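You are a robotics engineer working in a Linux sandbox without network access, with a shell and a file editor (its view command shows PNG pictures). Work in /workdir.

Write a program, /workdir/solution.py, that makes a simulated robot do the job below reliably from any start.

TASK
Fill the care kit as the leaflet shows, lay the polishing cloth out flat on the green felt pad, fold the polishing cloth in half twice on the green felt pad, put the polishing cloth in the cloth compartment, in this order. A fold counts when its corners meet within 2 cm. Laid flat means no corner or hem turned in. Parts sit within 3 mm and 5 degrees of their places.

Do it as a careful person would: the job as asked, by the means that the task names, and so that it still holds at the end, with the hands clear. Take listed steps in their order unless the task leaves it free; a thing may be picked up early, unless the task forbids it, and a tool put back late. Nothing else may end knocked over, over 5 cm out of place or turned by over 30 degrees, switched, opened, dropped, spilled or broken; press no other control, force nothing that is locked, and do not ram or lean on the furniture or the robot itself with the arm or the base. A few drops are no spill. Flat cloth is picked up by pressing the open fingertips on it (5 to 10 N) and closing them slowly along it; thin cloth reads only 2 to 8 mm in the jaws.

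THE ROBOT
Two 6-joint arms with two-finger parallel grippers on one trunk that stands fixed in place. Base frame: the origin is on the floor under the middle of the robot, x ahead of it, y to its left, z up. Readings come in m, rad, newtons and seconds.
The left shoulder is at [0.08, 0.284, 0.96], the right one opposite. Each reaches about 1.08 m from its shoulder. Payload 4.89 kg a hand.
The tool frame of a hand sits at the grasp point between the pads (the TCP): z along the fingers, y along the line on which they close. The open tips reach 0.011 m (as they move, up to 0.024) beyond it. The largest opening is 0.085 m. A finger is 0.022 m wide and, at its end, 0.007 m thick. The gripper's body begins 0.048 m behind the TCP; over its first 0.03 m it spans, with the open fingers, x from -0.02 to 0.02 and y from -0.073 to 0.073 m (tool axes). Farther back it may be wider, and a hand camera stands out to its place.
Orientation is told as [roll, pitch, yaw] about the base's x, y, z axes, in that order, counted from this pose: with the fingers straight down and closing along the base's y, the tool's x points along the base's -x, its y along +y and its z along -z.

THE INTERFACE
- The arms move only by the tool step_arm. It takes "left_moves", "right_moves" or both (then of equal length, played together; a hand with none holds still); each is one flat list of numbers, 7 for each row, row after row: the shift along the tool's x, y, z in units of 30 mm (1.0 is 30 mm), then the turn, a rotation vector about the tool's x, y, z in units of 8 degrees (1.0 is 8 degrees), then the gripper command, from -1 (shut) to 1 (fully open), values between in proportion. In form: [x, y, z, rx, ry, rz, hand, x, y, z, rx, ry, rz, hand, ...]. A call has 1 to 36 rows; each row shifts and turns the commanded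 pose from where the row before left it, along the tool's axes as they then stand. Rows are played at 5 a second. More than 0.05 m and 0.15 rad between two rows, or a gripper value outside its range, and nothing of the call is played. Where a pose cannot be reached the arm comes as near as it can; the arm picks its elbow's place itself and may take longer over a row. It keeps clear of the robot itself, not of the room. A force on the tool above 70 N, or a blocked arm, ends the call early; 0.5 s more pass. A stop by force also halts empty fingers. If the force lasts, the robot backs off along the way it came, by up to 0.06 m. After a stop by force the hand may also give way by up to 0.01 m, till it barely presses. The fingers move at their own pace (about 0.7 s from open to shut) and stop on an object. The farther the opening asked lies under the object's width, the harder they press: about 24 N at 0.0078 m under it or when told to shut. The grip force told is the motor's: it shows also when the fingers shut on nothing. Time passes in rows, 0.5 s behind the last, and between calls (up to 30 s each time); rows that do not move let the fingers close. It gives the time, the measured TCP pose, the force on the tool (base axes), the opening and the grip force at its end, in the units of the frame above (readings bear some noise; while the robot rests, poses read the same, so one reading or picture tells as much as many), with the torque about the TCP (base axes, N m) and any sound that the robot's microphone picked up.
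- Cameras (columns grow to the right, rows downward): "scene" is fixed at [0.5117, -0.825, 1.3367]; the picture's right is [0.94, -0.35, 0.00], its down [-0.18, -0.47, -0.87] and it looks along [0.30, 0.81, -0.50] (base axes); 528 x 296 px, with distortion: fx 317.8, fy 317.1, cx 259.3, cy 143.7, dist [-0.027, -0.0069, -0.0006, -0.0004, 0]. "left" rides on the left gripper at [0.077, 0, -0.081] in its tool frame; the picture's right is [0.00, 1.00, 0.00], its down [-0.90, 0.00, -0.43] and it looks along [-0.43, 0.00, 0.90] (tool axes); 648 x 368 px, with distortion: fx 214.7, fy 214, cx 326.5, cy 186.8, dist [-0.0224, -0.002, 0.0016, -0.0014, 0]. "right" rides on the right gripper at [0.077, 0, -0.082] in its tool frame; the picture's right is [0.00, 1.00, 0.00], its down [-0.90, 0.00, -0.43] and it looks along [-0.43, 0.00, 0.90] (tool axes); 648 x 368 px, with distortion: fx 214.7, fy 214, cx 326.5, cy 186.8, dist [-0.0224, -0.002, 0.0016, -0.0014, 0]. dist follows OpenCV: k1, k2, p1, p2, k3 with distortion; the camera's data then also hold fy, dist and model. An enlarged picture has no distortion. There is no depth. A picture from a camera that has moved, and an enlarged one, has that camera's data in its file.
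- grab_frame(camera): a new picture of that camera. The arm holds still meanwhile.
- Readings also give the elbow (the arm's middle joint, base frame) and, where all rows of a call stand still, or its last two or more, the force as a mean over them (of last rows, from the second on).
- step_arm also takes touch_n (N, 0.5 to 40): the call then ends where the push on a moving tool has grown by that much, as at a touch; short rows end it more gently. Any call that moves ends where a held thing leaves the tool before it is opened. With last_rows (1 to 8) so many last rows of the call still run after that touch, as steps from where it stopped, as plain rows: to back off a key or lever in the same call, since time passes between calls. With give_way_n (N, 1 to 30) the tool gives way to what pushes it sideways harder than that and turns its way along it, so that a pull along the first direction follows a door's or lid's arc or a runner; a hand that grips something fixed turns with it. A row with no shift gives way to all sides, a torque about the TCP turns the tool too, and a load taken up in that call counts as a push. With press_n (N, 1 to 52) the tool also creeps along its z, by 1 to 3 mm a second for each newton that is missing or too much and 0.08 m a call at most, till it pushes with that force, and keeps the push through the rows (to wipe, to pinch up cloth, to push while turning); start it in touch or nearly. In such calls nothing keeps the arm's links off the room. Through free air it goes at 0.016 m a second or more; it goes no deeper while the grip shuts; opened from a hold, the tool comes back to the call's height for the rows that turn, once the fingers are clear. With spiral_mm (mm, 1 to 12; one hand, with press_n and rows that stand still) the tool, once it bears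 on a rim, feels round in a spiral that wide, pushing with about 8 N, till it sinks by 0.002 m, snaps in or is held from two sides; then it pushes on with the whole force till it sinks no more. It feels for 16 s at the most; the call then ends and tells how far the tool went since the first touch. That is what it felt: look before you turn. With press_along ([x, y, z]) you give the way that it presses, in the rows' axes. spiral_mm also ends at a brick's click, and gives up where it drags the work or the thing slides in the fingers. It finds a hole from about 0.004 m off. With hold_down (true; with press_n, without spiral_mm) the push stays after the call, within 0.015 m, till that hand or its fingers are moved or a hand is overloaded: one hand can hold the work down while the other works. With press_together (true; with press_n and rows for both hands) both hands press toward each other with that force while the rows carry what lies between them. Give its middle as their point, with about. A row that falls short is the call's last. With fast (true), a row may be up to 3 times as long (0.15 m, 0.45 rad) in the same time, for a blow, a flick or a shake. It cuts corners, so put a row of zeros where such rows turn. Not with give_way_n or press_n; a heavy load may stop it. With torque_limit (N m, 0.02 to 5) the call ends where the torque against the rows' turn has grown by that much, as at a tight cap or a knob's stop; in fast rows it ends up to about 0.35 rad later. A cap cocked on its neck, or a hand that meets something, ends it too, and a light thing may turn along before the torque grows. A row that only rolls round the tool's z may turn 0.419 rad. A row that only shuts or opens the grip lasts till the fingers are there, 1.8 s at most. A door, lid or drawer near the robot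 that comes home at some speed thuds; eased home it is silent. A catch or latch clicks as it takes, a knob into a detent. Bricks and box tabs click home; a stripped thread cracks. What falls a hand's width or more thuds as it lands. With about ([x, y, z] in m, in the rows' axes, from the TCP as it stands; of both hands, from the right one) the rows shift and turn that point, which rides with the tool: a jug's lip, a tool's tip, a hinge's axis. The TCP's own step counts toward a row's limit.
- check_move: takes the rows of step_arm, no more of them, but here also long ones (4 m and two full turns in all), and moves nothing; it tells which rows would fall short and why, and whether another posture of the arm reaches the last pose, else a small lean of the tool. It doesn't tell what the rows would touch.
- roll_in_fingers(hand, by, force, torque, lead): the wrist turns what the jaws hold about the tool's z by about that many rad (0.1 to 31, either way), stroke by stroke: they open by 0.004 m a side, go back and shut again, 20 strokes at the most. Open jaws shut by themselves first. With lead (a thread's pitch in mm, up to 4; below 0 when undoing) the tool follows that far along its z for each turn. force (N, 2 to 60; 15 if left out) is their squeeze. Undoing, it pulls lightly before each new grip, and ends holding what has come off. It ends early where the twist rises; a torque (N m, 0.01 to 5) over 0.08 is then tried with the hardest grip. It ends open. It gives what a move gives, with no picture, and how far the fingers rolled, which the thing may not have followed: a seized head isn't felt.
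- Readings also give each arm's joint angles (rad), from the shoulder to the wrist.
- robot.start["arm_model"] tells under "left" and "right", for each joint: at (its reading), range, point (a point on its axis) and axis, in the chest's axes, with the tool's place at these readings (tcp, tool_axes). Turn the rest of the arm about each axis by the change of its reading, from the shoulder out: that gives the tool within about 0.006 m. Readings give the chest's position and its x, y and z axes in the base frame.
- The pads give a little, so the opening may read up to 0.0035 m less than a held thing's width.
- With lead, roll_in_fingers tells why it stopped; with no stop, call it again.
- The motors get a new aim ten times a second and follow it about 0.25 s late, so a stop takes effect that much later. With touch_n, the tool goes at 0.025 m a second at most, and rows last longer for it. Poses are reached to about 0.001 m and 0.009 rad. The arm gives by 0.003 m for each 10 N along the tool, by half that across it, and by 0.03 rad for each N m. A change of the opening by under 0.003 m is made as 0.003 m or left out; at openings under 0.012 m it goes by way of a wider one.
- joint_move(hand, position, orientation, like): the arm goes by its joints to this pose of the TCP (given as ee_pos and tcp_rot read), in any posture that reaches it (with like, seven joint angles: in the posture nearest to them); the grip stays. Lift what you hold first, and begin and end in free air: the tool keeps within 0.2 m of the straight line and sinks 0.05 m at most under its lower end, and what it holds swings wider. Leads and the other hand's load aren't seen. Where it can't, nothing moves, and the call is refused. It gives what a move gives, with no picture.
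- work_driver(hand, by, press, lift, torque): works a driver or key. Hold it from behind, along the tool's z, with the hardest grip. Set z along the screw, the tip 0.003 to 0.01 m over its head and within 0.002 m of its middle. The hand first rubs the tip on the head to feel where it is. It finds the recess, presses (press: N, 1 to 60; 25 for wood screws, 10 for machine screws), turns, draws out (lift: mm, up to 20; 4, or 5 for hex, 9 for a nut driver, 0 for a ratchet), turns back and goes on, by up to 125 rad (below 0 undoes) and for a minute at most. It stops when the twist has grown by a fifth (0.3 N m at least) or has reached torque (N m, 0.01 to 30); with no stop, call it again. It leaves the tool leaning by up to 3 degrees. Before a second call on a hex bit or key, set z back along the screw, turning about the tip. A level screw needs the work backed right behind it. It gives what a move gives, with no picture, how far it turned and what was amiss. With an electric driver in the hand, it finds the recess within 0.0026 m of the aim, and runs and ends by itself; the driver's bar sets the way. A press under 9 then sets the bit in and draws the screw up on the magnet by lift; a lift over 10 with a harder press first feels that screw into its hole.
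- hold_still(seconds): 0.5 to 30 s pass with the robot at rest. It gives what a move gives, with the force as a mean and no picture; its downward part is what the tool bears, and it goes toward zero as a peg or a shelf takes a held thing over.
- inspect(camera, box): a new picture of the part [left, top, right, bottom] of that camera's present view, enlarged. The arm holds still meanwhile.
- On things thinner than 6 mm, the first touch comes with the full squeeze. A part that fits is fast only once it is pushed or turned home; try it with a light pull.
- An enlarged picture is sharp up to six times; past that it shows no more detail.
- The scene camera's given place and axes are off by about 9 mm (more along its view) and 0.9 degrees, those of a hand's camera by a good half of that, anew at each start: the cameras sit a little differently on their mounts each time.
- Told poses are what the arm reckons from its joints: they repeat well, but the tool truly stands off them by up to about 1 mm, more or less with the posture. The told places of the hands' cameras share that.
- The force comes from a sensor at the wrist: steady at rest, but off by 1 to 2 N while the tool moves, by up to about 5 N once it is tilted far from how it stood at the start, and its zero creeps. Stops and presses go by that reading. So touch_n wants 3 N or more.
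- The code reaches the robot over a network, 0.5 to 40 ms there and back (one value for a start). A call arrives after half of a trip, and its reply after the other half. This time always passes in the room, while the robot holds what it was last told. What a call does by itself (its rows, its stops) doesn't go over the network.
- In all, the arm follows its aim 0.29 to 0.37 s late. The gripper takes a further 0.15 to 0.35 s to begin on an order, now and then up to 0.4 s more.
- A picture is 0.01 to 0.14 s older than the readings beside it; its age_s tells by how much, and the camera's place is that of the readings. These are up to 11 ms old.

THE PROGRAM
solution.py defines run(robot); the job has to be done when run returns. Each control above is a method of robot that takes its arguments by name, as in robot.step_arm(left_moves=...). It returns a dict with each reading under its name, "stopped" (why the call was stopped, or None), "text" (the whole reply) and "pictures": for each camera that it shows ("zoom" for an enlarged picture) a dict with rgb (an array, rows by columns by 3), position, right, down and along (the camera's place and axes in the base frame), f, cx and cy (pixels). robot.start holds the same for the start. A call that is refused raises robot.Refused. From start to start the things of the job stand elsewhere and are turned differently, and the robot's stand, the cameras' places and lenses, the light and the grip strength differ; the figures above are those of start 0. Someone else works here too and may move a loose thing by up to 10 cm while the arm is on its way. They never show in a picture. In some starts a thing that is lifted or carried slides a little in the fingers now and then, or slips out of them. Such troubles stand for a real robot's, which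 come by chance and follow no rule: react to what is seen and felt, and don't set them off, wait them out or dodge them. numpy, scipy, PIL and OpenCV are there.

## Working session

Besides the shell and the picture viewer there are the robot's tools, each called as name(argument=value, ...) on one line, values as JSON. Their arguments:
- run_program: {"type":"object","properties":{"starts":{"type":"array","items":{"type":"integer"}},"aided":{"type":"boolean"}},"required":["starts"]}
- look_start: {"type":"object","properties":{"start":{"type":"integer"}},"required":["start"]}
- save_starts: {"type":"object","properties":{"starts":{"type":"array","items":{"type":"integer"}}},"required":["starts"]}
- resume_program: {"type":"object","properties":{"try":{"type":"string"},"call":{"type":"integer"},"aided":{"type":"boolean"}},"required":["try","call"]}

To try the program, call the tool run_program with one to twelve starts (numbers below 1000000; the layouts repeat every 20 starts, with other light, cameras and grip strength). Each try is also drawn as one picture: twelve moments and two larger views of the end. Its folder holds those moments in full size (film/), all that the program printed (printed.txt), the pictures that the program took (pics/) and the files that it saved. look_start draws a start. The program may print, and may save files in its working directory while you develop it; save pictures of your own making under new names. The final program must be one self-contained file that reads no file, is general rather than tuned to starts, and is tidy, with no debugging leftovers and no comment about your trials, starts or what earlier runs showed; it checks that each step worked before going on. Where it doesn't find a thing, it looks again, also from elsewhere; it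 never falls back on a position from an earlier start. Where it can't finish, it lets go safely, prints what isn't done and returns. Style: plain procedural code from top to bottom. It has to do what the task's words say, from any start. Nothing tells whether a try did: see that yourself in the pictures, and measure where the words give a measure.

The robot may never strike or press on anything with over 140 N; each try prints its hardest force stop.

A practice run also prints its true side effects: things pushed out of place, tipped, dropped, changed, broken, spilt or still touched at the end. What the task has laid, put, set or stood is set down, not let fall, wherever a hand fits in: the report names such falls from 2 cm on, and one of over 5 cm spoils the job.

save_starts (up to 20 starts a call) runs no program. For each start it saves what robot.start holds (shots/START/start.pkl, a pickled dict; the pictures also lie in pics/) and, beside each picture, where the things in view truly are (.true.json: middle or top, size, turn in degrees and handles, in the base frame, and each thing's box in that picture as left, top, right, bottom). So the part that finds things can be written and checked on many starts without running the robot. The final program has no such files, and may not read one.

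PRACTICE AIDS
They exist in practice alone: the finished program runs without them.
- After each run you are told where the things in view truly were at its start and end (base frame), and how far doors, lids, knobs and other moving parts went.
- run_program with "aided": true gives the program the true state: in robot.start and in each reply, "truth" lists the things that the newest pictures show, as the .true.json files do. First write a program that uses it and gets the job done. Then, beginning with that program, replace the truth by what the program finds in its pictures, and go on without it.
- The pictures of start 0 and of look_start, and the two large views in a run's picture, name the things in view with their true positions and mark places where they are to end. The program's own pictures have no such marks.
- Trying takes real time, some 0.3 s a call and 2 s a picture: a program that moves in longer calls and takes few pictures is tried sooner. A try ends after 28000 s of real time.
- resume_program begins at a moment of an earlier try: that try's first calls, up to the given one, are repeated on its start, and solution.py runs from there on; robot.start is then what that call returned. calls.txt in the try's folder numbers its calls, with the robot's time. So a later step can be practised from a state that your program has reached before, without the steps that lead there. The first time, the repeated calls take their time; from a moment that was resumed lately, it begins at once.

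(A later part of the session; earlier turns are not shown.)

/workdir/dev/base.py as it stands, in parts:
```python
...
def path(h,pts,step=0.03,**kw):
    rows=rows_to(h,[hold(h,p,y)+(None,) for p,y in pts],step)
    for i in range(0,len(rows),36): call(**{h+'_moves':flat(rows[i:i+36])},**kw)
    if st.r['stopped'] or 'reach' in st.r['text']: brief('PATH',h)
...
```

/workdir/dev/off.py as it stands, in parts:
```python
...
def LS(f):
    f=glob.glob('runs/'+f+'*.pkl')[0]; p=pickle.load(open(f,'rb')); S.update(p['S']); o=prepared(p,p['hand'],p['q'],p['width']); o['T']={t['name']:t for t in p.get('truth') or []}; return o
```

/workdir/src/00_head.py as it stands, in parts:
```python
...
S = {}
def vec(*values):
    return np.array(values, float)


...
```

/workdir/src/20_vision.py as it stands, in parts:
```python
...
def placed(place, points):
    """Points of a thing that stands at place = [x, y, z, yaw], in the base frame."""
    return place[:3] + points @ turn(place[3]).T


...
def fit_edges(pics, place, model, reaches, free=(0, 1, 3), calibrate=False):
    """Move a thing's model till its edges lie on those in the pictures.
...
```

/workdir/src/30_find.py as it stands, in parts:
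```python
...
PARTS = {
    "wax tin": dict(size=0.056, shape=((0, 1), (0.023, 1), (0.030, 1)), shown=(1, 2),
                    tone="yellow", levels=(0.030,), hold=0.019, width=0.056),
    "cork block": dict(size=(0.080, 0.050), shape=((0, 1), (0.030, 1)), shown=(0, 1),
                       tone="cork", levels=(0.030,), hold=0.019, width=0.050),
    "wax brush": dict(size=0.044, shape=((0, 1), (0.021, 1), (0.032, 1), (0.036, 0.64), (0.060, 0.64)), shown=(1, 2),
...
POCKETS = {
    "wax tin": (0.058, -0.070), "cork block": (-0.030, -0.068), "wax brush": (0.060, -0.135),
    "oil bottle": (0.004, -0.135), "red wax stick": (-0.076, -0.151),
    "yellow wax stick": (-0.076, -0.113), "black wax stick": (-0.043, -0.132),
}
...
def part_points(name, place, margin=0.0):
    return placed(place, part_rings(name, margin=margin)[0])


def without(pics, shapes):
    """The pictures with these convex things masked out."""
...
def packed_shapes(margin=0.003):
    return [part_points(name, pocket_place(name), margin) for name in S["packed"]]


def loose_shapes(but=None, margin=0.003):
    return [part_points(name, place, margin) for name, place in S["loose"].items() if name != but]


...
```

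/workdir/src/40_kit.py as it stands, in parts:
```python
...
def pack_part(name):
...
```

run_program(starts=[60,61,62,63,64,65,66,67,68,69,70,71], aided=true)

```text
start 60: the program ran to its end; ended at 200 s after 111 calls; force stops 0; side effects: none; picture: runs/061_start60/film.png
truly, at the start (base frame, m): cork block middle [0.742, -0.123, 0.755], turned 178.0 degrees; wax tin middle [0.687, -0.008, 0.756], turned -85.0 degrees; wax brush middle [0.757, -0.22, 0.77], turned -63.0 degrees; oil bottle middle [0.757, -0.307, 0.786], turned -105.0 degrees; yellow wax stick middle [0.7, -0.277, 0.771], turned -88.0 degrees; red wax stick middle [0.686, -0.15, 0.771], turned 168.0 degrees; black wax stick middle [0.776, -0.425, 0.771], turned 149.0 degrees; polishing cloth middle [0.948, 0.533, 0.757], its own corners [[0.846, 0.575, 0.741], [0.845, 0.498, 0.75], [1.034, 0.529, 0.741], [0.968, 0.628, 0.742]], 30% lying open; green felt pad top [0.845, 0.215, 0.743], turned -90.0 degrees; cloth compartment top [0.912, -0.1, 0.746], turned -90.0 degrees
truly, at the end (base frame, m): cork block middle [0.881, -0.236, 0.761], turned -91.0 degrees; wax tin middle [0.968, -0.241, 0.762], turned -86.0 degrees; wax brush middle [0.968, -0.306, 0.776], turned -60.0 degrees; oil bottle middle [0.912, -0.305, 0.792], turned -104.0 degrees; yellow wax stick middle [0.832, -0.28, 0.777], turned -88.0 degrees; red wax stick middle [0.831, -0.318, 0.777], turned 168.0 degrees; black wax stick middle [0.866, -0.299, 0.777], turned 148.0 degrees; green felt pad top [0.845, 0.215, 0.743], turned -90.0 degrees; cloth compartment top [0.914, -0.099, 0.746], turned -92.0 degrees; care kit tray middle [0.912, -0.169, 0.757], turned -92.0 degrees; leaflet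 middle [1.145, -0.18, 0.873], turned -94.0 degrees
#44 t=73.9 seat_part/seat_part r q=[0.8693, -0.2396, 0.7618,  w=0.05 stopped in row 1 (right hand): it sank and bears again, or is 
#57 t=102.1 seat_part/seat_part r q=[0.9751, -0.3058, 0.7889  w=0.0284 stopped in row 1 (right hand): it sank and bears again, or i
#70 t=124.6 seat_part/seat_part r q=[0.9139, -0.3051, 0.784,  w=0.0336 stopped in row 1 (right hand): it sank and bears again, or i
#83 t=148.9 seat_part/seat_part r q=[0.8323, -0.3185, 0.7791  w=0.0176 stopped in row 1 (right hand): it sank and bears again, or i
#96 t=172.2 seat_part/seat_part r q=[0.8322, -0.2806, 0.7784  w=0.018 stopped in row 1 (right hand): it sank and bears again, or is
#109 t=197.3 seat_part/seat_part r q=[0.8659, -0.2996, 0.778  w=0.0176 stopped in row 1 (right hand): it sank and bears again, or i
overviews 1 picks 7 spirals 0
7 199.7 397

start 61: the program ran to its end; ended at 189 s after 116 calls; force stops 0; side effects: none; picture: runs/061_start61/film.png
truly, at the start (base frame, m): cork block middle [0.743, -0.076, 0.755], turned -88.0 degrees; wax tin middle [0.747, -0.001, 0.756], turned 93.0 degrees; wax brush middle [0.668, -0.162, 0.77], turned -174.0 degrees; oil bottle middle [0.734, -0.317, 0.786], turned 154.0 degrees; yellow wax stick middle [0.839, -0.391, 0.771], turned 150.0 degrees; red wax stick middle [0.675, -0.275, 0.771], turned -86.0 degrees; black wax stick middle [0.673, -0.094, 0.771], turned -63.0 degrees; polishing cloth middle [0.89, 0.503, 0.758], its own corners [[0.814, 0.563, 0.756], [0.79, 0.495, 0.749], [0.984, 0.458, 0.741], [0.955, 0.592, 0.741]], 27% lying open; green felt pad top [0.845, 0.215, 0.743], turned -90.0 degrees; cloth compartment top [0.912, -0.1, 0.746], turned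 -90.0 degrees
truly, at the end (base frame, m): cork block middle [0.882, -0.238, 0.761], turned -92.0 degrees; wax tin middle [0.97, -0.242, 0.762], turned 81.0 degrees; wax brush middle [0.97, -0.306, 0.776], turned 171.0 degrees; oil bottle middle [0.913, -0.306, 0.792], turned 153.0 degrees; yellow wax stick middle [0.834, -0.281, 0.777], turned 149.0 degrees; red wax stick middle [0.833, -0.319, 0.777], turned -86.0 degrees; black wax stick middle [0.866, -0.302, 0.777], turned -64.0 degrees; polishing cloth middle [0.89, 0.503, 0.758], its own corners [[0.814, 0.563, 0.756], [0.79, 0.495, 0.749], [0.984, 0.458, 0.741], [0.955, 0.592, 0.741]], 27% lying open; green felt pad top [0.845, 0.215, 0.743], turned -90.0 degrees; cloth compartment top [0.916, -0.1, 0.746], turned -92.0 degrees; care kit tray middle [0.913, -0.17, 0.757], turned -92.0 degrees; leaflet middle [1.179, -0.189, 0.873], turned -91.0 degrees
#44 t=68.2 seat_part/seat_part r q=[0.8814, -0.2393, 0.7616,  w=0.0502 stopped in row 1 (right hand): it sank and bears again, or i
#57 t=94.3 seat_part/seat_part r q=[0.9688, -0.3062, 0.7873,  w=0.0281 stopped in row 1 (right hand): it sank and bears again, or i
#70 t=117.5 seat_part/seat_part r q=[0.913, -0.3066, 0.785,   w=0.034 stopped in row 1 (right hand): it sank and bears again, or is
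#83 t=139.9 seat_part/seat_part r q=[0.8335, -0.3188, 0.7786  w=0.0182 stopped in row 1 (right hand): it sank and bears again, or i
#96 t=161.2 seat_part/seat_part r q=[0.8359, -0.2815, 0.7795  w=0.0175 stopped in row 1 (right hand): it sank and bears again, or i
   ! held black wax stick [-102.4, 131.5, -42.0] 
overviews 1 picks 8 spirals 0
7 189.4 371

start 62: the program ran to its end; ended at 242 s after 144 calls; force stops 0; side effects: none; picture: runs/061_start62/film.png
truly, at the start (base frame, m): cork block middle [0.752, -0.131, 0.755], turned -90.0 degrees; wax tin middle [0.757, -0.05, 0.756], turned -58.0 degrees; wax brush middle [0.75, -0.31, 0.77], turned 153.0 degrees; oil bottle middle [0.671, -0.068, 0.786], turned -131.0 degrees; yellow wax stick middle [0.691, -0.425, 0.771], turned 44.0 degrees; red wax stick middle [0.731, -0.386, 0.771], turned -48.0 degrees; black wax stick middle [0.677, -0.156, 0.771], turned 173.0 degrees; polishing cloth middle [0.911, 0.526, 0.759], its own corners [[0.82, 0.546, 0.746], [0.835, 0.468, 0.756], [0.999, 0.542, 0.741], [0.944, 0.636, 0.741]], 26% lying open; green felt pad top [0.845, 0.165, 0.743], turned -90.0 degrees; cloth compartment top [0.912, -0.15, 0.746], turned -90.0 degrees; care kit tray middle [0.912, -0.22, 0.757], turned -90.0 degrees
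truly, at the end (base frame, m): cork block middle [0.879, -0.289, 0.761], turned -92.0 degrees; wax tin middle [0.965, -0.294, 0.762], turned -70.0 degrees; wax brush middle [0.965, -0.358, 0.776], turned 153.0 degrees; oil bottle middle [0.91, -0.357, 0.792], turned -132.0 degrees; yellow wax stick middle [0.829, -0.333, 0.777], turned 47.0 degrees; red wax stick middle [0.84, -0.375, 0.771], turned 87.0 degrees; black wax stick middle [0.861, -0.353, 0.777], turned 175.0 degrees; polishing cloth middle [0.911, 0.526, 0.759], its own corners [[0.82, 0.546, 0.746], [0.835, 0.468, 0.756], [0.999, 0.542, 0.741], [0.944, 0.636, 0.741]], 26% lying open; green felt pad top [0.845, 0.165, 0.743], turned -90.0 degrees; cloth compartment top [0.913, -0.152, 0.746], turned -92.0 degrees; care kit tray middle [0.91, -0.222, 0.757], turned -92.0 degrees; leaflet middle [1.19, -0.171, 0.873], turned -100.0 degrees
#45 t=70.2 seat_part/seat_part r q=[0.8822, -0.2892, 0.761,   w=0.0502 stopped in row 1 (right hand): it sank and bears again, or i
#58 t=102.0 seat_part/seat_part r q=[0.9698, -0.3506, 0.7885  w=0.0281 stopped in row 1 (right hand): it sank and bears again, or i
#71 t=126.2 seat_part/seat_part r q=[0.913, -0.3531, 0.7842,  w=0.0338 stopped in row 1 (right hand): it sank and bears again, or i
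   ! seat failed red wax stick 
#99 t=179.4 pack_part/pick_part r q=[0.8049, -0.3331, 0.774,  w=0.038 stopped in row 8 (right hand): the force on the tool changed 
   ! held red wax stick [-46.8, 149.2, -36.3] 
overviews 4 picks 9 spirals 0
7 242.3 443

start 63: the program ran to its end; ended at 257 s after 128 calls; force stops 0; side effects: none; picture: runs/061_start63/film.png
truly, at the start (base frame, m): cork block middle [0.653, -0.134, 0.755], turned -90.0 degrees; wax tin middle [0.653, -0.056, 0.756], turned 169.0 degrees; wax brush middle [0.694, -0.377, 0.77], turned 8.0 degrees; oil bottle middle [0.668, -0.221, 0.786], turned -110.0 degrees; yellow wax stick middle [0.636, -0.363, 0.771], turned -131.0 degrees; red wax stick middle [0.735, -0.537, 0.771], turned -172.0 degrees; black wax stick middle [0.673, -0.459, 0.771], turned -133.0 degrees; polishing cloth middle [0.787, 0.511, 0.757], its own corners [[0.694, 0.546, 0.741], [0.695, 0.467, 0.749], [0.872, 0.515, 0.741], [0.86, 0.607, 0.743]], 28% lying open; green felt pad top [0.795, 0.165, 0.743], turned -90.0 degrees; cloth compartment top [0.862, -0.15, 0.746], turned -90.0 degrees; care kit tray middle [0.862, -0.22, 0.757], turned -90.0 degrees
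truly, at the end (base frame, m): cork block middle [0.835, -0.291, 0.761], turned -91.0 degrees; wax tin middle [0.92, -0.293, 0.762], turned 168.0 degrees; wax brush middle [0.922, -0.359, 0.776], turned 12.0 degrees; oil bottle middle [0.866, -0.357, 0.792], turned -111.0 degrees; yellow wax stick middle [0.786, -0.334, 0.777], turned -131.0 degrees; red wax stick middle [0.786, -0.371, 0.777], turned -172.0 degrees; black wax stick middle [0.83, -0.353, 0.793], turned -134.0 degrees; polishing cloth middle [0.787, 0.511, 0.757], its own corners [[0.694, 0.546, 0.741], [0.695, 0.467, 0.749], [0.872, 0.515, 0.741], [0.86, 0.607, 0.743]], 28% lying open; green felt pad top [0.795, 0.165, 0.743], turned -90.0 degrees; cloth compartment top [0.867, -0.153, 0.746], turned -91.0 degrees; care kit tray middle [0.866, -0.223, 0.757], turned -91.0 degrees; leaflet middle [1.102, -0.262, 0.873], turned -83.0 degrees
   ! held black wax stick [-117.0, -14.5, -41.4] 
   ! seat failed black wax stick 
overviews 4 picks 7 spirals 0
6 257.3 568

start 64: the program ran to its end; ended at 208 s after 108 calls; force stops 0; side effects: none; picture: runs/061_start64/film.png
truly, at the start (base frame, m): cork block middle [0.689, -0.104, 0.755], turned -93.0 degrees; wax tin middle [0.712, -0.344, 0.756], turned 77.0 degrees; wax brush middle [0.627, -0.329, 0.77], turned -93.0 degrees; oil bottle middle [0.614, -0.265, 0.786], turned -2.0 degrees; yellow wax stick middle [0.714, -0.506, 0.771], turned -4.0 degrees; red wax stick middle [0.717, -0.262, 0.771], turned 30.0 degrees; black wax stick middle [0.898, -0.501, 0.771], turned -16.0 degrees; polishing cloth middle [0.872, 0.437, 0.757], its own corners [[0.802, 0.449, 0.741], [0.786, 0.382, 0.749], [0.955, 0.456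, 0.741], [0.882, 0.538, 0.741]], 25% lying open; green felt pad top [0.795, 0.115, 0.743], turned -90.0 degrees; cloth compartment top [0.862, -0.2, 0.746], turned -90.0 degrees; care kit tray middle [0.862, -0.27, 0.757], turned -90.0 degrees
truly, at the end (base frame, m): cork block middle [0.833, -0.34, 0.761], turned -91.0 degrees; wax tin middle [0.919, -0.342, 0.762], turned 78.0 degrees; wax brush middle [0.921, -0.407, 0.776], turned -94.0 degrees; oil bottle middle [0.865, -0.406, 0.792], turned -7.0 degrees; yellow wax stick middle [0.785, -0.383, 0.777], turned -6.0 degrees; red wax stick middle [0.785, -0.42, 0.777], turned 30.0 degrees; black wax stick middle [0.818, -0.402, 0.777], turned -15.0 degrees; polishing cloth middle [0.872, 0.437, 0.757], its own corners [[0.802, 0.449, 0.741], [0.786, 0.382, 0.749], [0.955, 0.456, 0.741], [0.882, 0.538, 0.741]], 25% lying open; green felt pad top [0.795, 0.115, 0.743], turned -90.0 degrees; cloth compartment top [0.865, -0.202, 0.746], turned -91.0 degrees; care kit tray middle [0.863, -0.272, 0.757], turned -91.0 degrees; leaflet middle [1.121, -0.298, 0.873], turned -79.0 degrees
overviews 1 picks 7 spirals 0
7 207.9 432

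start 65: the program ran to its end; ended at 194 s after 114 calls; force stops 0; side effects: none; picture: runs/061_start65/film.png
truly, at the start (base frame, m): cork block middle [0.66, -0.166, 0.755], turned 94.0 degrees; wax tin middle [0.7, -0.092, 0.756], turned -87.0 degrees; wax brush middle [0.716, -0.259, 0.77], turned -115.0 degrees; oil bottle middle [0.668, -0.332, 0.786], turned 10.0 degrees; yellow wax stick middle [0.65, -0.48, 0.771], turned 3.0 degrees; red wax stick middle [0.663, -0.244, 0.771], turned 84.0 degrees; black wax stick middle [0.647, -0.393, 0.771], turned 97.0 degrees; polishing cloth middle [0.795, 0.476, 0.756], its own corners [[0.685, 0.485, 0.741], [0.709, 0.412, 0.75], [0.871, 0.496, 0.741], [0.841, 0.581, 0.741]], 29% lying open; green felt pad top [0.795, 0.115, 0.743], turned -90.0 degrees; cloth compartment top [0.862, -0.2, 0.746], turned -90.0 degrees; care kit tray middle [0.862, -0.27, 0.757], turned -90.0 degrees
truly, at the end (base frame, m): cork block middle [0.833, -0.338, 0.761], turned 89.0 degrees; wax tin middle [0.919, -0.341, 0.762], turned -87.0 degrees; wax brush middle [0.92, -0.406, 0.776], turned -116.0 degrees; oil bottle middle [0.865, -0.403, 0.792], turned 10.0 degrees; yellow wax stick middle [0.785, -0.381, 0.777], turned 4.0 degrees; red wax stick middle [0.784, -0.419, 0.777], turned 84.0 degrees; black wax stick middle [0.908, -0.137, 0.777], turned -84.0 degrees; polishing cloth middle [0.795, 0.476, 0.756], its own corners [[0.685, 0.485, 0.741], [0.709, 0.412, 0.75], [0.871, 0.496, 0.741], [0.841, 0.581, 0.741]], 29% lying open; green felt pad top [0.795, 0.115, 0.743], turned -90.0 degrees; cloth compartment top [0.865, -0.2, 0.746], turned -91.0 degrees; care kit tray middle [0.864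, -0.27, 0.757], turned -91.0 degrees; leaflet middle [1.122, -0.274, 0.873], turned -100.0 degrees
#82 t=141.0 seat_part/seat_part r q=[0.784, -0.4192, 0.7793,  w=0.018 stopped in row 1 (right hand): it sank and bears again, or is
#96 t=164.7 seat_part/seat_part r q=[0.7856, -0.3803, 0.7784  w=0.018 stopped in row 1 (right hand): it sank and bears again, or is
   ! held black wax stick [-165.0, -110.0, -41.2] 
overviews 1 picks 7 spirals 0
7 193.7 432

start 66: the program ran to its end; ended at 160 s after 107 calls; force stops 0; side effects: none; picture: runs/061_start66/film.png
truly, at the start (base frame, m): cork block middle [0.671, -0.163, 0.755], turned -71.0 degrees; wax tin middle [0.676, -0.054, 0.756], turned -82.0 degrees; wax brush middle [0.715, -0.524, 0.77], turned -50.0 degrees; oil bottle middle [0.717, -0.282, 0.786], turned 118.0 degrees; yellow wax stick middle [0.636, -0.459, 0.771], turned 116.0 degrees; red wax stick middle [0.653, -0.281, 0.771], turned -87.0 degrees; black wax stick middle [0.652, -0.358, 0.771], turned -99.0 degrees; polishing cloth middle [0.813, 0.548, 0.755], its own corners [[0.73, 0.549, 0.741], [0.729, 0.48, 0.75], [0.919, 0.574, 0.741], [0.801, 0.639, 0.741]], 29% lying open; green felt pad top [0.795, 0.165, 0.743], turned -90.0 degrees; cloth compartment top [0.862, -0.15, 0.746], turned -90.0 degrees; care kit tray middle [0.862, -0.22, 0.757], turned -90.0 degrees
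truly, at the end (base frame, m): cork block middle [0.832, -0.287, 0.761], turned -90.0 degrees; wax tin middle [0.919, -0.288, 0.762], turned -81.0 degrees; wax brush middle [0.922, -0.355, 0.776], turned -51.0 degrees; oil bottle middle [0.866, -0.354, 0.792], turned 118.0 degrees; yellow wax stick middle [0.785, -0.331, 0.777], turned 116.0 degrees; red wax stick middle [0.786, -0.37, 0.777], turned -87.0 degrees; black wax stick middle [0.819, -0.352, 0.777], turned -99.0 degrees; polishing cloth middle [0.813, 0.548, 0.755], its own corners [[0.73, 0.549, 0.741], [0.729, 0.48, 0.75], [0.919, 0.574, 0.741], [0.801, 0.639, 0.741]], 29% lying open; green felt pad top [0.795, 0.165, 0.743], turned -90.0 degrees; cloth compartment top [0.862, -0.148, 0.746], turned -90.0 degrees; care kit tray middle [0.862, -0.218, 0.757], turned -90.0 degrees; leaflet middle [1.165, -0.204, 0.873], turned -92.0 degrees
#92 t=139.4 seat_part/seat_part r q=[0.7844, -0.3301, 0.779,  w=0.0182 stopped in row 1 (right hand): it sank and bears again, or i
overviews 1 picks 7 spirals 0
7 160.2 332

start 67: the program ran to its end; ended at 195 s after 110 calls; force stops 0; side effects: none; picture: runs/061_start67/film.png
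truly, at the start (base frame, m): cork block middle [0.669, -0.192, 0.755], turned 106.0 degrees; wax tin middle [0.67, -0.067, 0.756], turned -107.0 degrees; wax brush middle [0.696, -0.29, 0.77], turned -3.0 degrees; oil bottle middle [0.779, -0.435, 0.786], turned -110.0 degrees; yellow wax stick middle [0.691, -0.342, 0.771], turned -128.0 degrees; red wax stick middle [0.73, -0.413, 0.771], turned 91.0 degrees; black wax stick middle [0.66, -0.5, 0.771], turned 45.0 degrees; polishing cloth middle [0.806, 0.419, 0.756], its own corners [[0.697, 0.437, 0.747], [0.721, 0.363, 0.749], [0.902, 0.429, 0.741], [0.87, 0.509, 0.741]], 29% lying open; green felt pad top [0.795, 0.165, 0.743], turned -90.0 degrees; cloth compartment top [0.862, -0.15, 0.746], turned -90.0 degrees
truly, at the end (base frame, m): cork block middle [0.831, -0.288, 0.761], turned 88.0 degrees; wax tin middle [0.918, -0.293, 0.762], turned -109.0 degrees; wax brush middle [0.918, -0.358, 0.776], turned -12.0 degrees; oil bottle middle [0.861, -0.356, 0.792], turned -110.0 degrees; yellow wax stick middle [0.782, -0.33, 0.777], turned -127.0 degrees; red wax stick middle [0.782, -0.368, 0.777], turned 91.0 degrees; black wax stick middle [0.815, -0.35, 0.777], turned 45.0 degrees; polishing cloth middle [0.806, 0.419, 0.756], its own corners [[0.697, 0.437, 0.747], [0.721, 0.363, 0.749], [0.902, 0.429, 0.741], [0.87, 0.509, 0.741]], 29% lying open; green felt pad top [0.795, 0.165, 0.743], turned -90.0 degrees; cloth compartment top [0.866, -0.151, 0.746], turned -92.0 degrees; care kit tray middle [0.863, -0.221, 0.757], turned -92.0 degrees; leaflet middle [1.12, -0.13, 0.873], turned -91.0 degrees
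#56 t=96.4 seat_part/seat_part r q=[0.9179, -0.3547, 0.7859,  w=0.0279 stopped in row 1 (right hand): it sank and bears again, or i
#69 t=118.4 seat_part/seat_part r q=[0.8628, -0.3558, 0.7847  w=0.034 stopped in row 1 (right hand): it sank and bears again, or is
#82 t=147.9 seat_part/seat_part r q=[0.7814, -0.3686, 0.7794  w=0.0181 stopped in row 1 (right hand): it sank and bears again, or i
#95 t=168.1 seat_part/seat_part r q=[0.783, -0.3304, 0.7805,  w=0.0177 stopped in row 1 (right hand): it sank and bears again, or i
#108 t=192.4 seat_part/seat_part r q=[0.8164, -0.3504, 0.779  w=0.0181 stopped in row 1 (right hand): it sank and bears again, or i
overviews 1 picks 7 spirals 0
7 194.9 428

start 68: the program ran to its end; ended at 166 s after 108 calls; force stops 0; side effects: none; picture: runs/061_start68/film.png
truly, at the start (base frame, m): cork block middle [0.735, -0.18, 0.755], turned 99.0 degrees; wax tin middle [0.702, -0.076, 0.756], turned 173.0 degrees; wax brush middle [0.838, -0.513, 0.77], turned -90.0 degrees; oil bottle middle [0.725, -0.264, 0.786], turned 82.0 degrees; yellow wax stick middle [0.784, -0.277, 0.771], turned -104.0 degrees; red wax stick middle [0.683, -0.375, 0.771], turned 87.0 degrees; black wax stick middle [0.84, -0.419, 0.771], turned 63.0 degrees; polishing cloth middle [0.831, 0.504, 0.756], its own corners [[0.73, 0.5, 0.741], [0.766, 0.43, 0.749], [0.912, 0.546, 0.741], [0.797, 0.59, 0.741]], 26% lying open; green felt pad top [0.845, 0.165, 0.743], turned -90.0 degrees; cloth compartment top [0.912, -0.15, 0.746], turned -90.0 degrees; care kit tray middle [0.912, -0.22, 0.757], turned -90.0 degrees
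truly, at the end (base frame, m): cork block middle [0.879, -0.286, 0.769], turned 88.0 degrees; wax tin middle [0.969, -0.288, 0.762], turned 173.0 degrees; wax brush middle [0.972, -0.353, 0.776], turned -90.0 degrees; oil bottle middle [0.915, -0.353, 0.792], turned 82.0 degrees; yellow wax stick middle [0.836, -0.332, 0.777], turned -103.0 degrees; red wax stick middle [0.835, -0.369, 0.777], turned 87.0 degrees; black wax stick middle [0.868, -0.352, 0.777], turned 123.0 degrees; polishing cloth middle [0.831, 0.504, 0.756], its own corners [[0.73, 0.5, 0.741], [0.766, 0.43, 0.749], [0.912, 0.546, 0.741], [0.797, 0.59, 0.741]], 26% lying open; green felt pad top [0.845, 0.165, 0.743], turned -90.0 degrees; cloth compartment top [0.913, -0.149, 0.746], turned -90.0 degrees; care kit tray middle [0.912, -0.219, 0.757], turned -90.0 degrees; leaflet middle [1.137, -0.088, 0.873], turned -92.0 degrees
#44 t=73.1 seat_part/seat_part r q=[0.8928, -0.2879, 0.7683,  w=0.0499 stopped in row 1 (right hand): it sank and bears again, or i
overviews 1 picks 7 spirals 0
7 166.3 391

start 69: the program ran to its end; ended at 180 s after 106 calls; force stops 0; side effects: none; picture: runs/061_start69/film.png
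truly, at the start (base frame, m): cork block middle [0.683, -0.308, 0.755], turned -81.0 degrees; wax tin middle [0.653, -0.19, 0.756], turned -100.0 degrees; wax brush middle [0.663, -0.402, 0.77], turned 107.0 degrees; oil bottle middle [0.723, -0.177, 0.786], turned -174.0 degrees; yellow wax stick middle [0.704, -0.62, 0.771], turned 46.0 degrees; red wax stick middle [0.72, -0.23, 0.771], turned -95.0 degrees; black wax stick middle [0.698, -0.546, 0.771], turned -170.0 degrees; polishing cloth middle [0.758, 0.36, 0.756], its own corners [[0.654, 0.396, 0.743], [0.664, 0.324, 0.751], [0.854, 0.337, 0.741], [0.802, 0.465, 0.741]], 30% lying open; green felt pad top [0.795, 0.065, 0.743], turned -90.0 degrees; cloth compartment top [0.862, -0.25, 0.746], turned -90.0 degrees; care kit tray middle [0.862, -0.32, 0.757], turned -90.0 degrees
truly, at the end (base frame, m): cork block middle [0.834, -0.389, 0.761], turned -90.0 degrees; wax tin middle [0.919, -0.391, 0.762], turned -101.0 degrees; wax brush middle [0.922, -0.456, 0.776], turned 107.0 degrees; oil bottle middle [0.865, -0.455, 0.792], turned 171.0 degrees; yellow wax stick middle [0.786, -0.433, 0.777], turned 46.0 degrees; red wax stick middle [0.785, -0.47, 0.777], turned -96.0 degrees; black wax stick middle [0.819, -0.451, 0.777], turned -170.0 degrees; polishing cloth middle [0.758, 0.36, 0.756], its own corners [[0.654, 0.396, 0.743], [0.664, 0.324, 0.751], [0.854, 0.337, 0.741], [0.802, 0.465, 0.741]], 30% lying open; green felt pad top [0.795, 0.065, 0.743], turned -90.0 degrees; cloth compartment top [0.864, -0.25, 0.746], turned -90.0 degrees; care kit tray middle [0.863, -0.32, 0.757], turned -90.0 degrees; leaflet middle [1.152, -0.283, 0.873], turned -90.0 degrees
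overviews 1 picks 7 spirals 0
7 179.7 395

start 70: the program ran to its end; ended at 170 s after 111 calls; force stops 0; side effects: none; picture: runs/061_start70/film.png
truly, at the start (base frame, m): cork block middle [0.698, -0.188, 0.755], turned -95.0 degrees; wax tin middle [0.645, -0.095, 0.756], turned -58.0 degrees; wax brush middle [0.684, -0.551, 0.77], turned -96.0 degrees; oil bottle middle [0.675, -0.259, 0.786], turned -121.0 degrees; yellow wax stick middle [0.71, -0.388, 0.771], turned -129.0 degrees; red wax stick middle [0.71, -0.329, 0.771], turned -61.0 degrees; black wax stick middle [0.617, -0.228, 0.771], turned 140.0 degrees; polishing cloth middle [0.843, 0.473, 0.758], its own corners [[0.76, 0.499, 0.742], [0.764, 0.425, 0.755], [0.949, 0.477, 0.741], [0.847, 0.566, 0.741]], 26% lying open; green felt pad top [0.795, 0.115, 0.743], turned -90.0 degrees; cloth compartment top [0.862, -0.2, 0.746], turned -90.0 degrees; care kit tray middle [0.862, -0.27, 0.757], turned -90.0 degrees
truly, at the end (base frame, m): cork block middle [0.831, -0.339, 0.761], turned -90.0 degrees; wax tin middle [0.92, -0.342, 0.762], turned -59.0 degrees; wax brush middle [0.921, -0.407, 0.776], turned -97.0 degrees; oil bottle middle [0.865, -0.406, 0.792], turned -122.0 degrees; yellow wax stick middle [0.786, -0.384, 0.777], turned -129.0 degrees; red wax stick middle [0.785, -0.421, 0.777], turned -62.0 degrees; black wax stick middle [0.818, -0.403, 0.777], turned 140.0 degrees; polishing cloth middle [0.843, 0.473, 0.758], its own corners [[0.76, 0.499, 0.742], [0.764, 0.425, 0.755], [0.949, 0.477, 0.741], [0.847, 0.566, 0.741]], 26% lying open; green felt pad top [0.795, 0.115, 0.743], turned -90.0 degrees; cloth compartment top [0.862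, -0.2, 0.746], turned -90.0 degrees; care kit tray middle [0.862, -0.27, 0.757], turned -90.0 degrees; leaflet middle [1.144, -0.144, 0.873], turned -98.0 degrees
overviews 2 picks 7 spirals 0
7 170.1 376

start 71: the program ran to its end; ended at 161 s after 105 calls; force stops 0; side effects: none; picture: runs/061_start71/film.png
truly, at the start (base frame, m): cork block middle [0.687, -0.068, 0.755], turned -80.0 degrees; wax tin middle [0.674, -0.245, 0.756], turned -44.0 degrees; wax brush middle [0.73, -0.421, 0.77], turned -133.0 degrees; oil bottle middle [0.691, -0.147, 0.786], turned -55.0 degrees; yellow wax stick middle [0.627, -0.153, 0.771], turned -46.0 degrees; red wax stick middle [0.636, -0.349, 0.771], turned -123.0 degrees; black wax stick middle [0.728, -0.326, 0.771], turned -25.0 degrees; polishing cloth middle [0.772, 0.597, 0.755], its own corners [[0.661, 0.58, 0.741], [0.707, 0.512, 0.748], [0.853, 0.634, 0.741], [0.731, 0.681, 0.741]], 33% lying open; green felt pad top [0.795, 0.215, 0.743], turned -90.0 degrees; cloth compartment top [0.862, -0.1, 0.746], turned -90.0 degrees; care kit tray middle [0.862, -0.17, 0.757], turned -90.0 degrees
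truly, at the end (base frame, m): cork block middle [0.832, -0.238, 0.761], turned -90.0 degrees; wax tin middle [0.92, -0.24, 0.762], turned -44.0 degrees; wax brush middle [0.921, -0.304, 0.776], turned -133.0 degrees; oil bottle middle [0.865, -0.304, 0.792], turned -56.0 degrees; yellow wax stick middle [0.786, -0.283, 0.777], turned -46.0 degrees; red wax stick middle [0.785, -0.321, 0.777], turned -123.0 degrees; black wax stick middle [0.818, -0.302, 0.777], turned -25.0 degrees; polishing cloth middle [0.772, 0.597, 0.755], its own corners [[0.661, 0.58, 0.741], [0.707, 0.512, 0.748], [0.853, 0.634, 0.741], [0.731, 0.681, 0.741]], 33% lying open; green felt pad top [0.795, 0.215, 0.743], turned -90.0 degrees; cloth compartment top [0.862, -0.1, 0.746], turned -90.0 degrees; care kit tray middle [0.862, -0.17, 0.757], turned -90.0 degrees; leaflet middle [1.125, -0.057, 0.873], turned -104.0 degrees
overviews 1 picks 7 spirals 0
7 161.3 325
```

```bash
cd /workdir; short(){ sed -e 's/pack_part\///; s/q=\[//; s/stopped in row [0-9]* (right hand): //; s/the force on the tool changed by as much as was asked.*/TOUCH/' | cut -c1-${1:-135}; }; sed -n '/fit black/,$p' runs/061_start65/log.txt | short 200; echo; sed -n '/fit wax tin/,/fit wax brush/p' runs/061_start60/log.txt | short 170
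```

```text
   fit black wax stick [0.6471, -0.3925, 0.7392, 0.0] 1.0 err [0.1, 0.5] [0.647, -0.393, 0.771]
#101 t=169.9 pick_part r 0.6466, -0.3927, 0.8137, 0.002, -0.007, -0.003] F=[1.1, 0.2, 0.3] w=0.0385  
#102 t=172.3 pick_part r 0.6479, -0.3926, 0.7734, 0.002, -0.002, 0.003] F=[0.9, 0.1, 0.6] w=0.0385  
#103 t=174.0 pick_part/set_grip r 0.6479, -0.3927, 0.7734, 0.002, -0.002, 0.003] F=[0.6, 0.2, 1.0] w=0.018  
#104 t=175.6 carry_part r 0.6477, -0.3925, 0.851, -0.0, -0.002, 0.003] F=[0.8, -0.1, -1.0] w=0.018  
#105 t=177.5 carry_part r 0.8192, -0.4019, 0.8523, 0.001, 0.002, 0.002] F=[0.7, 0.0, -0.5] w=0.018  
#106 PIC 024_pack_part right
   tray False [0.8621, -0.2698, 0.7392, 0.001] [('black wax stick', [0.818, -0.402, 0.85], 97.0), ('care kit tray', [0.864, -0.27, 0.757], -91.0)]
#107 t=179.2 sight_tray r 0.7115, -0.2693, 0.978, 0.0002, -0.098, -0.004] F=[1.0, 0.1, -1.0] w=0.018  
#108 PIC 025_sight_tray right
#109 t=180.8 carry_part r 0.7117, -0.2695, 1.0196, 0.0002, -0.096, -0.004] F=[0.8, 0.1, -0.6] w=0.018  
#110 t=185.7 carry_part r 0.875, -0.159, 1.02, 2.615, -0.0119, 0.0034] F=[0.7, 0.0, -0.2] w=0.018  ['right hand out of reach, approached as far as the arm can: row 21 (row 21: joint 3 at its end (1 is
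   held black wax stick [-165.0, -110.0, -41.2] 97.0
   ! held black wax stick [-165.0, -110.0, -41.2]
#111 t=188.8 seat_part/seat_part r 0.9062, -0.1372, 0.801, 3.13, 0.002, -0.004] F=[0.3, 0.5, -0.1] w=0.018  
#112 t=191.4 seat_part/seat_part r 0.9069, -0.1375, 0.7794, 3.121, -0.005, 0.0021] F=[0.7, 0.2, 0.5] w=0.018 TOUCH
#113 t=192.7 set_grip r 0.9069, -0.1375, 0.7794, 3.121, -0.005, 0.0021] F=[0.6, -0.2, 0.0] w=0.0224  
#114 t=193.7 fill_kit/rise r 0.9068, -0.1376, 0.8568, 3.121, -0.005, 0.0021] F=[1.1, 0.5, -0.6] w=0.0224  

   fit wax tin [0.6877, -0.0076, 0.7391, 0.0] 0.76 err [0.7, 0.4] [0.687, -0.008, 0.756]
#24 t=38.9 pick_part r 0.6879, -0.0082, 0.7783, 0.6978, 0.1162, 0.0949] F=[0.1, 0.1, 1.0] w=0.076  
#25 t=40.6 pick_part r 0.6883, -0.0075, 0.7555, 0.6978, 0.1162, 0.0949] F=[-1.0, 0.2, 0.6] w=0.076  
#26 t=42.8 pick_part/set_grip r 0.6883, -0.0075, 0.7558, 0.6978, 0.1162, 0.0949] F=[-0.6, -0.1, 0.6] w=0.0548  
#27 t=44.1 carry_part r 0.688, -0.0077, 0.8095, 0.6978, 0.1162, 0.0949] F=[-0.3, -0.1, -0.7] w=0.0548  
#28 t=47.3 carry_part r 0.9705, -0.2407, 0.8085, 0.689, 0.1135, 0.0935] F=[0.0, -0.6, 0.0] w=0.0548  
#29 PIC 012_pack_part right
   tray True [0.9131, -0.1711, 0.7391, -0.009] [('wax tin', [0.969, -0.24, 0.808], -85.0), ('care kit tray', [0.912, -0.17, 0.757], -90.0)]
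   held wax tin [-1.5, 0.7, 0.9] -85.0
#30 t=48.5 seat_part/seat_part r 0.9702, -0.2416, 0.7847, 0.689, 0.1135, 0.0935] F=[-0.2, 0.0, 0.2] w=0.0548  
#31 t=51.1 seat_part/seat_part r 0.9712, -0.2419, 0.7622, 0.6892, 0.1162, 0.0996] F=[0.0, -0.4, 1.6] w=0.0548 TOUCH
#32 t=52.5 set_grip r 0.9712, -0.2419, 0.7622, 0.6892, 0.1162, 0.0996] F=[0.1, 0.0, 0.7] w=0.0608  
#33 t=53.8 fill_kit/rise r 0.9702, -0.2416, 0.8575, 0.6892, 0.1162, 0.0996] F=[-0.6, -0.3, -0.3] w=0.0608  
   plan {'turn': 0.0, 'along': -0.012, 'width': 0.05, 'lean': 0.0, 'end': 0.0, 'start': -1.571, 'open': 0.07, 'room': 0.002}
#34 t=58.0 pick_part r 0.7405, -0.1103, 0.8565, -1.567, 0.002, 0.0] F=[0.1, -0.1, 0.8] w=0.07  
#35 PIC 013_pick_part right
   fit cork block [0.742, -0.1221, 0.7391, -1.6122] 0.73 err [-0.0, 0.9] [0.742, -0.123, 0.755]
#36 t=59.4 pick_part r 0.7421, -0.1105, 0.7773, -1.611, -0.002, 0.0001] F=[-0.2, 0.0, 1.2] w=0.07  
#37 t=61.0 pick_part r 0.7423, -0.1098, 0.7554, -1.611, 0.0, 0.0] F=[-0.1, -0.1, 0.3] w=0.07  
#38 t=63.3 pick_part/set_grip r 0.7424, -0.1098, 0.7558, -1.614, 0.0, 0.0] F=[0.5, -0.5, 3.2] w=0.05  
#39 t=64.8 carry_part r 0.7426, -0.1098, 0.827, -1.614, 0.0, 0.0] F=[0.6, -0.4, 0.0] w=0.05  
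#40 t=67.8 carry_part r 0.8706, -0.2384, 0.8286, -0.014, -0.002, 0.0] F=[0.1, 0.2, 0.5] w=0.05  
#41 PIC 014_pack_part right
   tray True [0.9131, -0.1711, 0.7391, -0.009] [('cork block', [0.884, -0.238, 0.827], -91.0), ('care kit tray', [0.912, -0.17, 0.757], -90.0)]
   held cork block [1.4, 0.6, -0.7] -91.0
#42 t=69.2 seat_part/seat_part r 0.8705, -0.2393, 0.7839, -0.007, 0.004, -0.002] F=[0.7, -0.8, 0.6] w=0.05  
#43 t=70.6 seat_part/seat_part r 0.8707, -0.2386, 0.7765, -0.007, 0.005, -0.002] F=[-0.9, -0.6, 1.2] w=0.05 TOUCH
#44 t=73.9 seat_part/seat_part r 0.8693, -0.2396, 0.7618, -0.007, -0.011, 0.0001] F=[-0.5, -0.2, 1.4] w=0.05 it sank and bears again, or is held from two sides; the com [
#45 t=75.1 set_grip r 0.8693, -0.2391, 0.762, -0.007, -0.011, 0.0021] F=[0.3, 1.4, 0.8] w=0.0548  
#46 t=76.3 fill_kit/rise r 0.87, -0.2398, 0.8567, -0.007, -0.009, 0.0001] F=[0.1, -0.8, 0.3] w=0.0548  
   plan {'turn': 0.0, 'along': 0.0, 'width': 0.028, 'lean': 0.12, 'end': 0.0, 'start': 0.0, 'open': 0.048, 'room': 0.011}
#47 t=78.1 pick_part r 0.7563, -0.2305, 0.8572, 0.0, 0.126, 0.0] F=[0.0, -0.4, 0.1] w=0.0476  
#48 PIC 015_pick_part right
   fit wax brush [0.7583, -0.2201, 0.7391, 0.0] 0.79 err [1.3, -0.1] [0.757, -0.22, 0.77]
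```

```bash
cd /workdir; cat > dev/k1.py <<'E'
exec(open('dev/off.py').read())
import re
for d in sorted(glob.glob('runs/061_start*')):
    log=open(d+'/log.txt').read().split('\n')
    for f in sorted(glob.glob(d+'/*pack_part.pkl')):
        pic=LS(f[5:-4]); T=pic['T']
        name=[n for n in PARTS if n not in S['packed'] and n not in S['loose']][0]
        q=pic['q']; t=T.get(name)
        hp=vec(*t['centre'],q[3]); hp[2]-=PARTS[name]['height']/2
        masked=without([pic],packed_shapes()+[part_points(name,hp,0.006)]+loose_shapes())
        place,met=fit_edges(masked,S['tray'],tray_model,(0.005,0.003,0.002))
        pk=vec(*POCKETS[name],0); tt=T['care kit tray']
        i=[k for k,l in enumerate(log) if os.path.basename(f)[:-4] in l][0]
        seat=[l for l in log[i:i+12] if 'seat_part' in l]
        sp=any('sank' in l or 'felt' in l or 'spiral' in l for l in seat)
        qs=[np.array(eval(re.search(r'q=(\[.*?\])',l).group(1))) for l in seat]
        print(d[-2:],name[:9].ljust(9),'met %.2f'%met,'fit-survey',np.round((placed(place,pk)-placed(S['tray'],pk))[:2]*1000,1),'yaw %.1f'%np.degrees(place[3]),tt['yaw']+90, 'SPIRAL '+str(np.round((qs[-1]-qs[0])[:2]*1000,1)) if sp else '')
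E
python3 dev/k1.py
```

```text
60 wax tin   met 0.99 fit-survey [-0.2  0.9] yaw -0.5 0.0 
60 cork bloc met 0.87 fit-survey [ 0.3 -0.2] yaw -1.0 0.0 SPIRAL [-1.2 -0.3]
60 wax brush met 0.95 fit-survey [-0.2  3.7] yaw -0.8 0.0 SPIRAL [3.2 0.3]
60 oil bottl met 0.97 fit-survey [-2.2  3.3] yaw -1.8 -1.0 SPIRAL [-2.7  1.7]
60 red wax s met 0.94 fit-survey [-3.   3.9] yaw -1.9 -1.0 SPIRAL [-4.1  2.1]
60 yellow wa met 0.97 fit-survey [-3.7  3.1] yaw -2.0 -2.0 SPIRAL [-3.1  2.6]
60 black wax met 0.65 fit-survey [-0.1  2.5] yaw -2.0 -2.0 SPIRAL [-3.7  2.9]
61 wax tin   met 0.97 fit-survey [0.1 0.6] yaw -0.2 0.0 
61 cork bloc met 0.93 fit-survey [ 0.6 -0.1] yaw -0.5 0.0 SPIRAL [-1.6  0. ]
61 wax brush met 0.93 fit-survey [0.9 2.4] yaw -0.6 0.0 SPIRAL [-3.  -0.3]
61 oil bottl met 0.99 fit-survey [-3.4 -0.3] yaw -2.2 -2.0 SPIRAL [-3.2 -0.1]
61 red wax s met 0.96 fit-survey [-4.2  2.4] yaw -2.2 -2.0 SPIRAL [-2.8  2.8]
61 yellow wa met 0.93 fit-survey [-1.7  2.7] yaw -1.9 -2.0 SPIRAL [-0.5  2.6]
61 black wax met 0.72 fit-survey [1.2 1.7] yaw -1.9 -2.0 
62 wax tin   met 1.00 fit-survey [-0.2  0.7] yaw -0.2 0.0 
62 cork bloc met 0.93 fit-survey [-0.1  0.4] yaw -0.2 0.0 SPIRAL [-0.3 -1.4]
62 wax brush met 0.95 fit-survey [0.7 4.1] yaw -0.1 0.0 SPIRAL [-1.7  4.4]
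62 oil bottl met 0.98 fit-survey [-4.2  3.2] yaw -2.5 -2.0 SPIRAL [-3.3  3. ]
62 red wax s met 0.96 fit-survey [-4.5  5.9] yaw -2.5 -2.0 
62 red wax s met 0.31 fit-survey [ 2.4 -4.4] yaw 0.4 -2.0 
62 yellow wa met 0.82 fit-survey [1.  1.1] yaw -2.6 -2.0 
62 black wax met 0.78 fit-survey [2.8 0.7] yaw -2.6 -2.0 
63 wax tin   met 0.96 fit-survey [-0.2  0.8] yaw -0.1 0.0 
63 cork bloc met 0.95 fit-survey [0.5 0.1] yaw -0.5 0.0 
63 wax brush met 0.92 fit-survey [-0.7  2.8] yaw -0.6 0.0 
63 oil bottl met 0.94 fit-survey [-0.3  2.4] yaw -1.5 -1.0 
63 red wax s met 0.89 fit-survey [0.8 3. ] yaw -1.8 -2.0 
63 yellow wa met 0.89 fit-survey [ 1.2 -0.7] yaw -1.4 -1.0 
63 black wax met 0.84 fit-survey [ 2.8 -1.3] yaw -1.5 -1.0 
64 wax tin   met 0.97 fit-survey [0.5 0.5] yaw 0.1 0.0 
64 cork bloc met 0.98 fit-survey [ 0.5 -0. ] yaw -0.1 0.0 
64 wax brush met 0.94 fit-survey [-0.5  3.8] yaw -0.4 0.0 
64 oil bottl met 0.92 fit-survey [-0.1  3.3] yaw -0.3 0.0 
64 red wax s met 0.94 fit-survey [1.5 1. ] yaw 0.0 0.0 
64 yellow wa met 0.94 fit-survey [ 0.6 -0.1] yaw 0.0 0.0 
64 black wax met 0.83 fit-survey [ 3.4 -0.5] yaw 0.0 0.0 
65 wax tin   met 0.97 fit-survey [0.  0.3] yaw 0.1 0.0 
65 cork bloc met 0.97 fit-survey [1.1 0.6] yaw 0.0 0.0 
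65 wax brush met 0.95 fit-survey [-0.5  2.7] yaw -0.2 0.0 
65 oil bottl met 0.98 fit-survey [-0.1  2.5] yaw -0.2 0.0 
65 red wax s met 0.89 fit-survey [-0.1  1.6] yaw -0.9 -1.0 SPIRAL [-2.5  2. ]
65 yellow wa met 0.81 fit-survey [0.3 2.6] yaw -0.9 -1.0 SPIRAL [-1.2  2.6]
65 black wax met 0.80 fit-survey [3.6 1.6] yaw -1.0 -1.0 
66 wax tin   met 0.99 fit-survey [ 0.5 -0. ] yaw 0.3 0.0 
66 cork bloc met 0.97 fit-survey [0.8 0.2] yaw 0.1 0.0 
66 wax brush met 0.87 fit-survey [0.4 1. ] yaw 0.0 0.0 
66 oil bottl met 0.95 fit-survey [0.1 0.8] yaw 0.2 0.0 
66 red wax s met 0.87 fit-survey [-0.1  1.4] yaw 0.0 0.0 
66 yellow wa met 0.93 fit-survey [0.3 1.5] yaw 0.1 0.0 SPIRAL [-0.7  3. ]
66 black wax met 0.73 fit-survey [3.5 1.7] yaw 0.1 0.0 
67 wax tin   met 0.99 fit-survey [-0.1  0.4] yaw -0.1 0.0 
67 cork bloc met 0.98 fit-survey [0.4 0.2] yaw -0.2 0.0 
67 wax brush met 0.95 fit-survey [-0.5  2.2] yaw -0.4 0.0 SPIRAL [-5.   1.8]
67 oil bottl met 0.98 fit-survey [-3.9 -0.1] yaw -2.3 -2.0 SPIRAL [-2.9 -0.4]
67 red wax s met 0.91 fit-survey [-4.4  2.6] yaw -2.4 -2.0 SPIRAL [-5.2  3. ]
67 yellow wa met 0.96 fit-survey [-4.4  1.7] yaw -2.5 -2.0 SPIRAL [-2.6  3.5]
67 black wax met 0.75 fit-survey [-2.9  0.2] yaw -2.5 -2.0 SPIRAL [-2.9  2.9]
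68 wax tin   met 0.97 fit-survey [ 0.3 -0.2] yaw 0.4 0.0 
68 cork bloc met 0.88 fit-survey [0.4 0.1] yaw 0.4 0.0 SPIRAL [-0.9 -0.8]
68 wax brush met 0.92 fit-survey [0.  0.1] yaw 0.4 0.0 
68 oil bottl met 0.99 fit-survey [0.  0.3] yaw 0.4 0.0 
68 red wax s met 0.92 fit-survey [-0.3  0.9] yaw 0.3 0.0 
68 yellow wa met 0.86 fit-survey [0.3 0.9] yaw 0.3 0.0 
68 black wax met 0.77 fit-survey [1.2 2. ] yaw -0.0 0.0 
69 wax tin   met 0.95 fit-survey [-0.4  0.7] yaw -0.2 0.0 
69 cork bloc met 0.91 fit-survey [0.1 0.2] yaw -0.3 0.0 
69 wax brush met 0.95 fit-survey [-0.2  2.4] yaw -0.3 0.0 
69 oil bottl met 0.97 fit-survey [-0.4  2. ] yaw -0.5 0.0 
69 red wax s met 0.88 fit-survey [0.3 0.6] yaw -0.6 0.0 
69 yellow wa met 0.96 fit-survey [0.3 0.3] yaw -0.6 0.0 
69 black wax met 0.87 fit-survey [0.5 0.7] yaw -1.6 0.0 
70 wax tin   met 0.94 fit-survey [0.1 1. ] yaw -0.4 0.0 
70 cork bloc met 0.91 fit-survey [-0.3 -0.3] yaw -0.3 0.0 
70 wax brush met 0.84 fit-survey [0.6 1.7] yaw -0.1 0.0 
70 oil bottl met 0.96 fit-survey [0.6 0.7] yaw -0.3 0.0 
70 red wax s met 0.90 fit-survey [ 0.6 -0.3] yaw -0.3 0.0 
70 yellow wa met 0.87 fit-survey [ 0.3 -0. ] yaw -0.3 0.0 
70 black wax met 0.74 fit-survey [4. 0.] yaw -0.3 0.0 
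71 wax tin   met 0.98 fit-survey [0.8 0.1] yaw 0.3 0.0 
71 cork bloc met 0.93 fit-survey [0.7 0.1] yaw 0.2 0.0 
71 wax brush met 0.86 fit-survey [0.3 0.4] yaw 0.2 0.0 
71 oil bottl met 0.89 fit-survey [-0.   0.4] yaw 0.2 0.0 
71 red wax s met 0.92 fit-survey [0.2 1.1] yaw 0.2 0.0 
71 yellow wa met 0.91 fit-survey [0.5 0.5] yaw 0.2 0.0 
71 black wax met 0.72 fit-survey [4.2 0.7] yaw 0.2 0.0 
```

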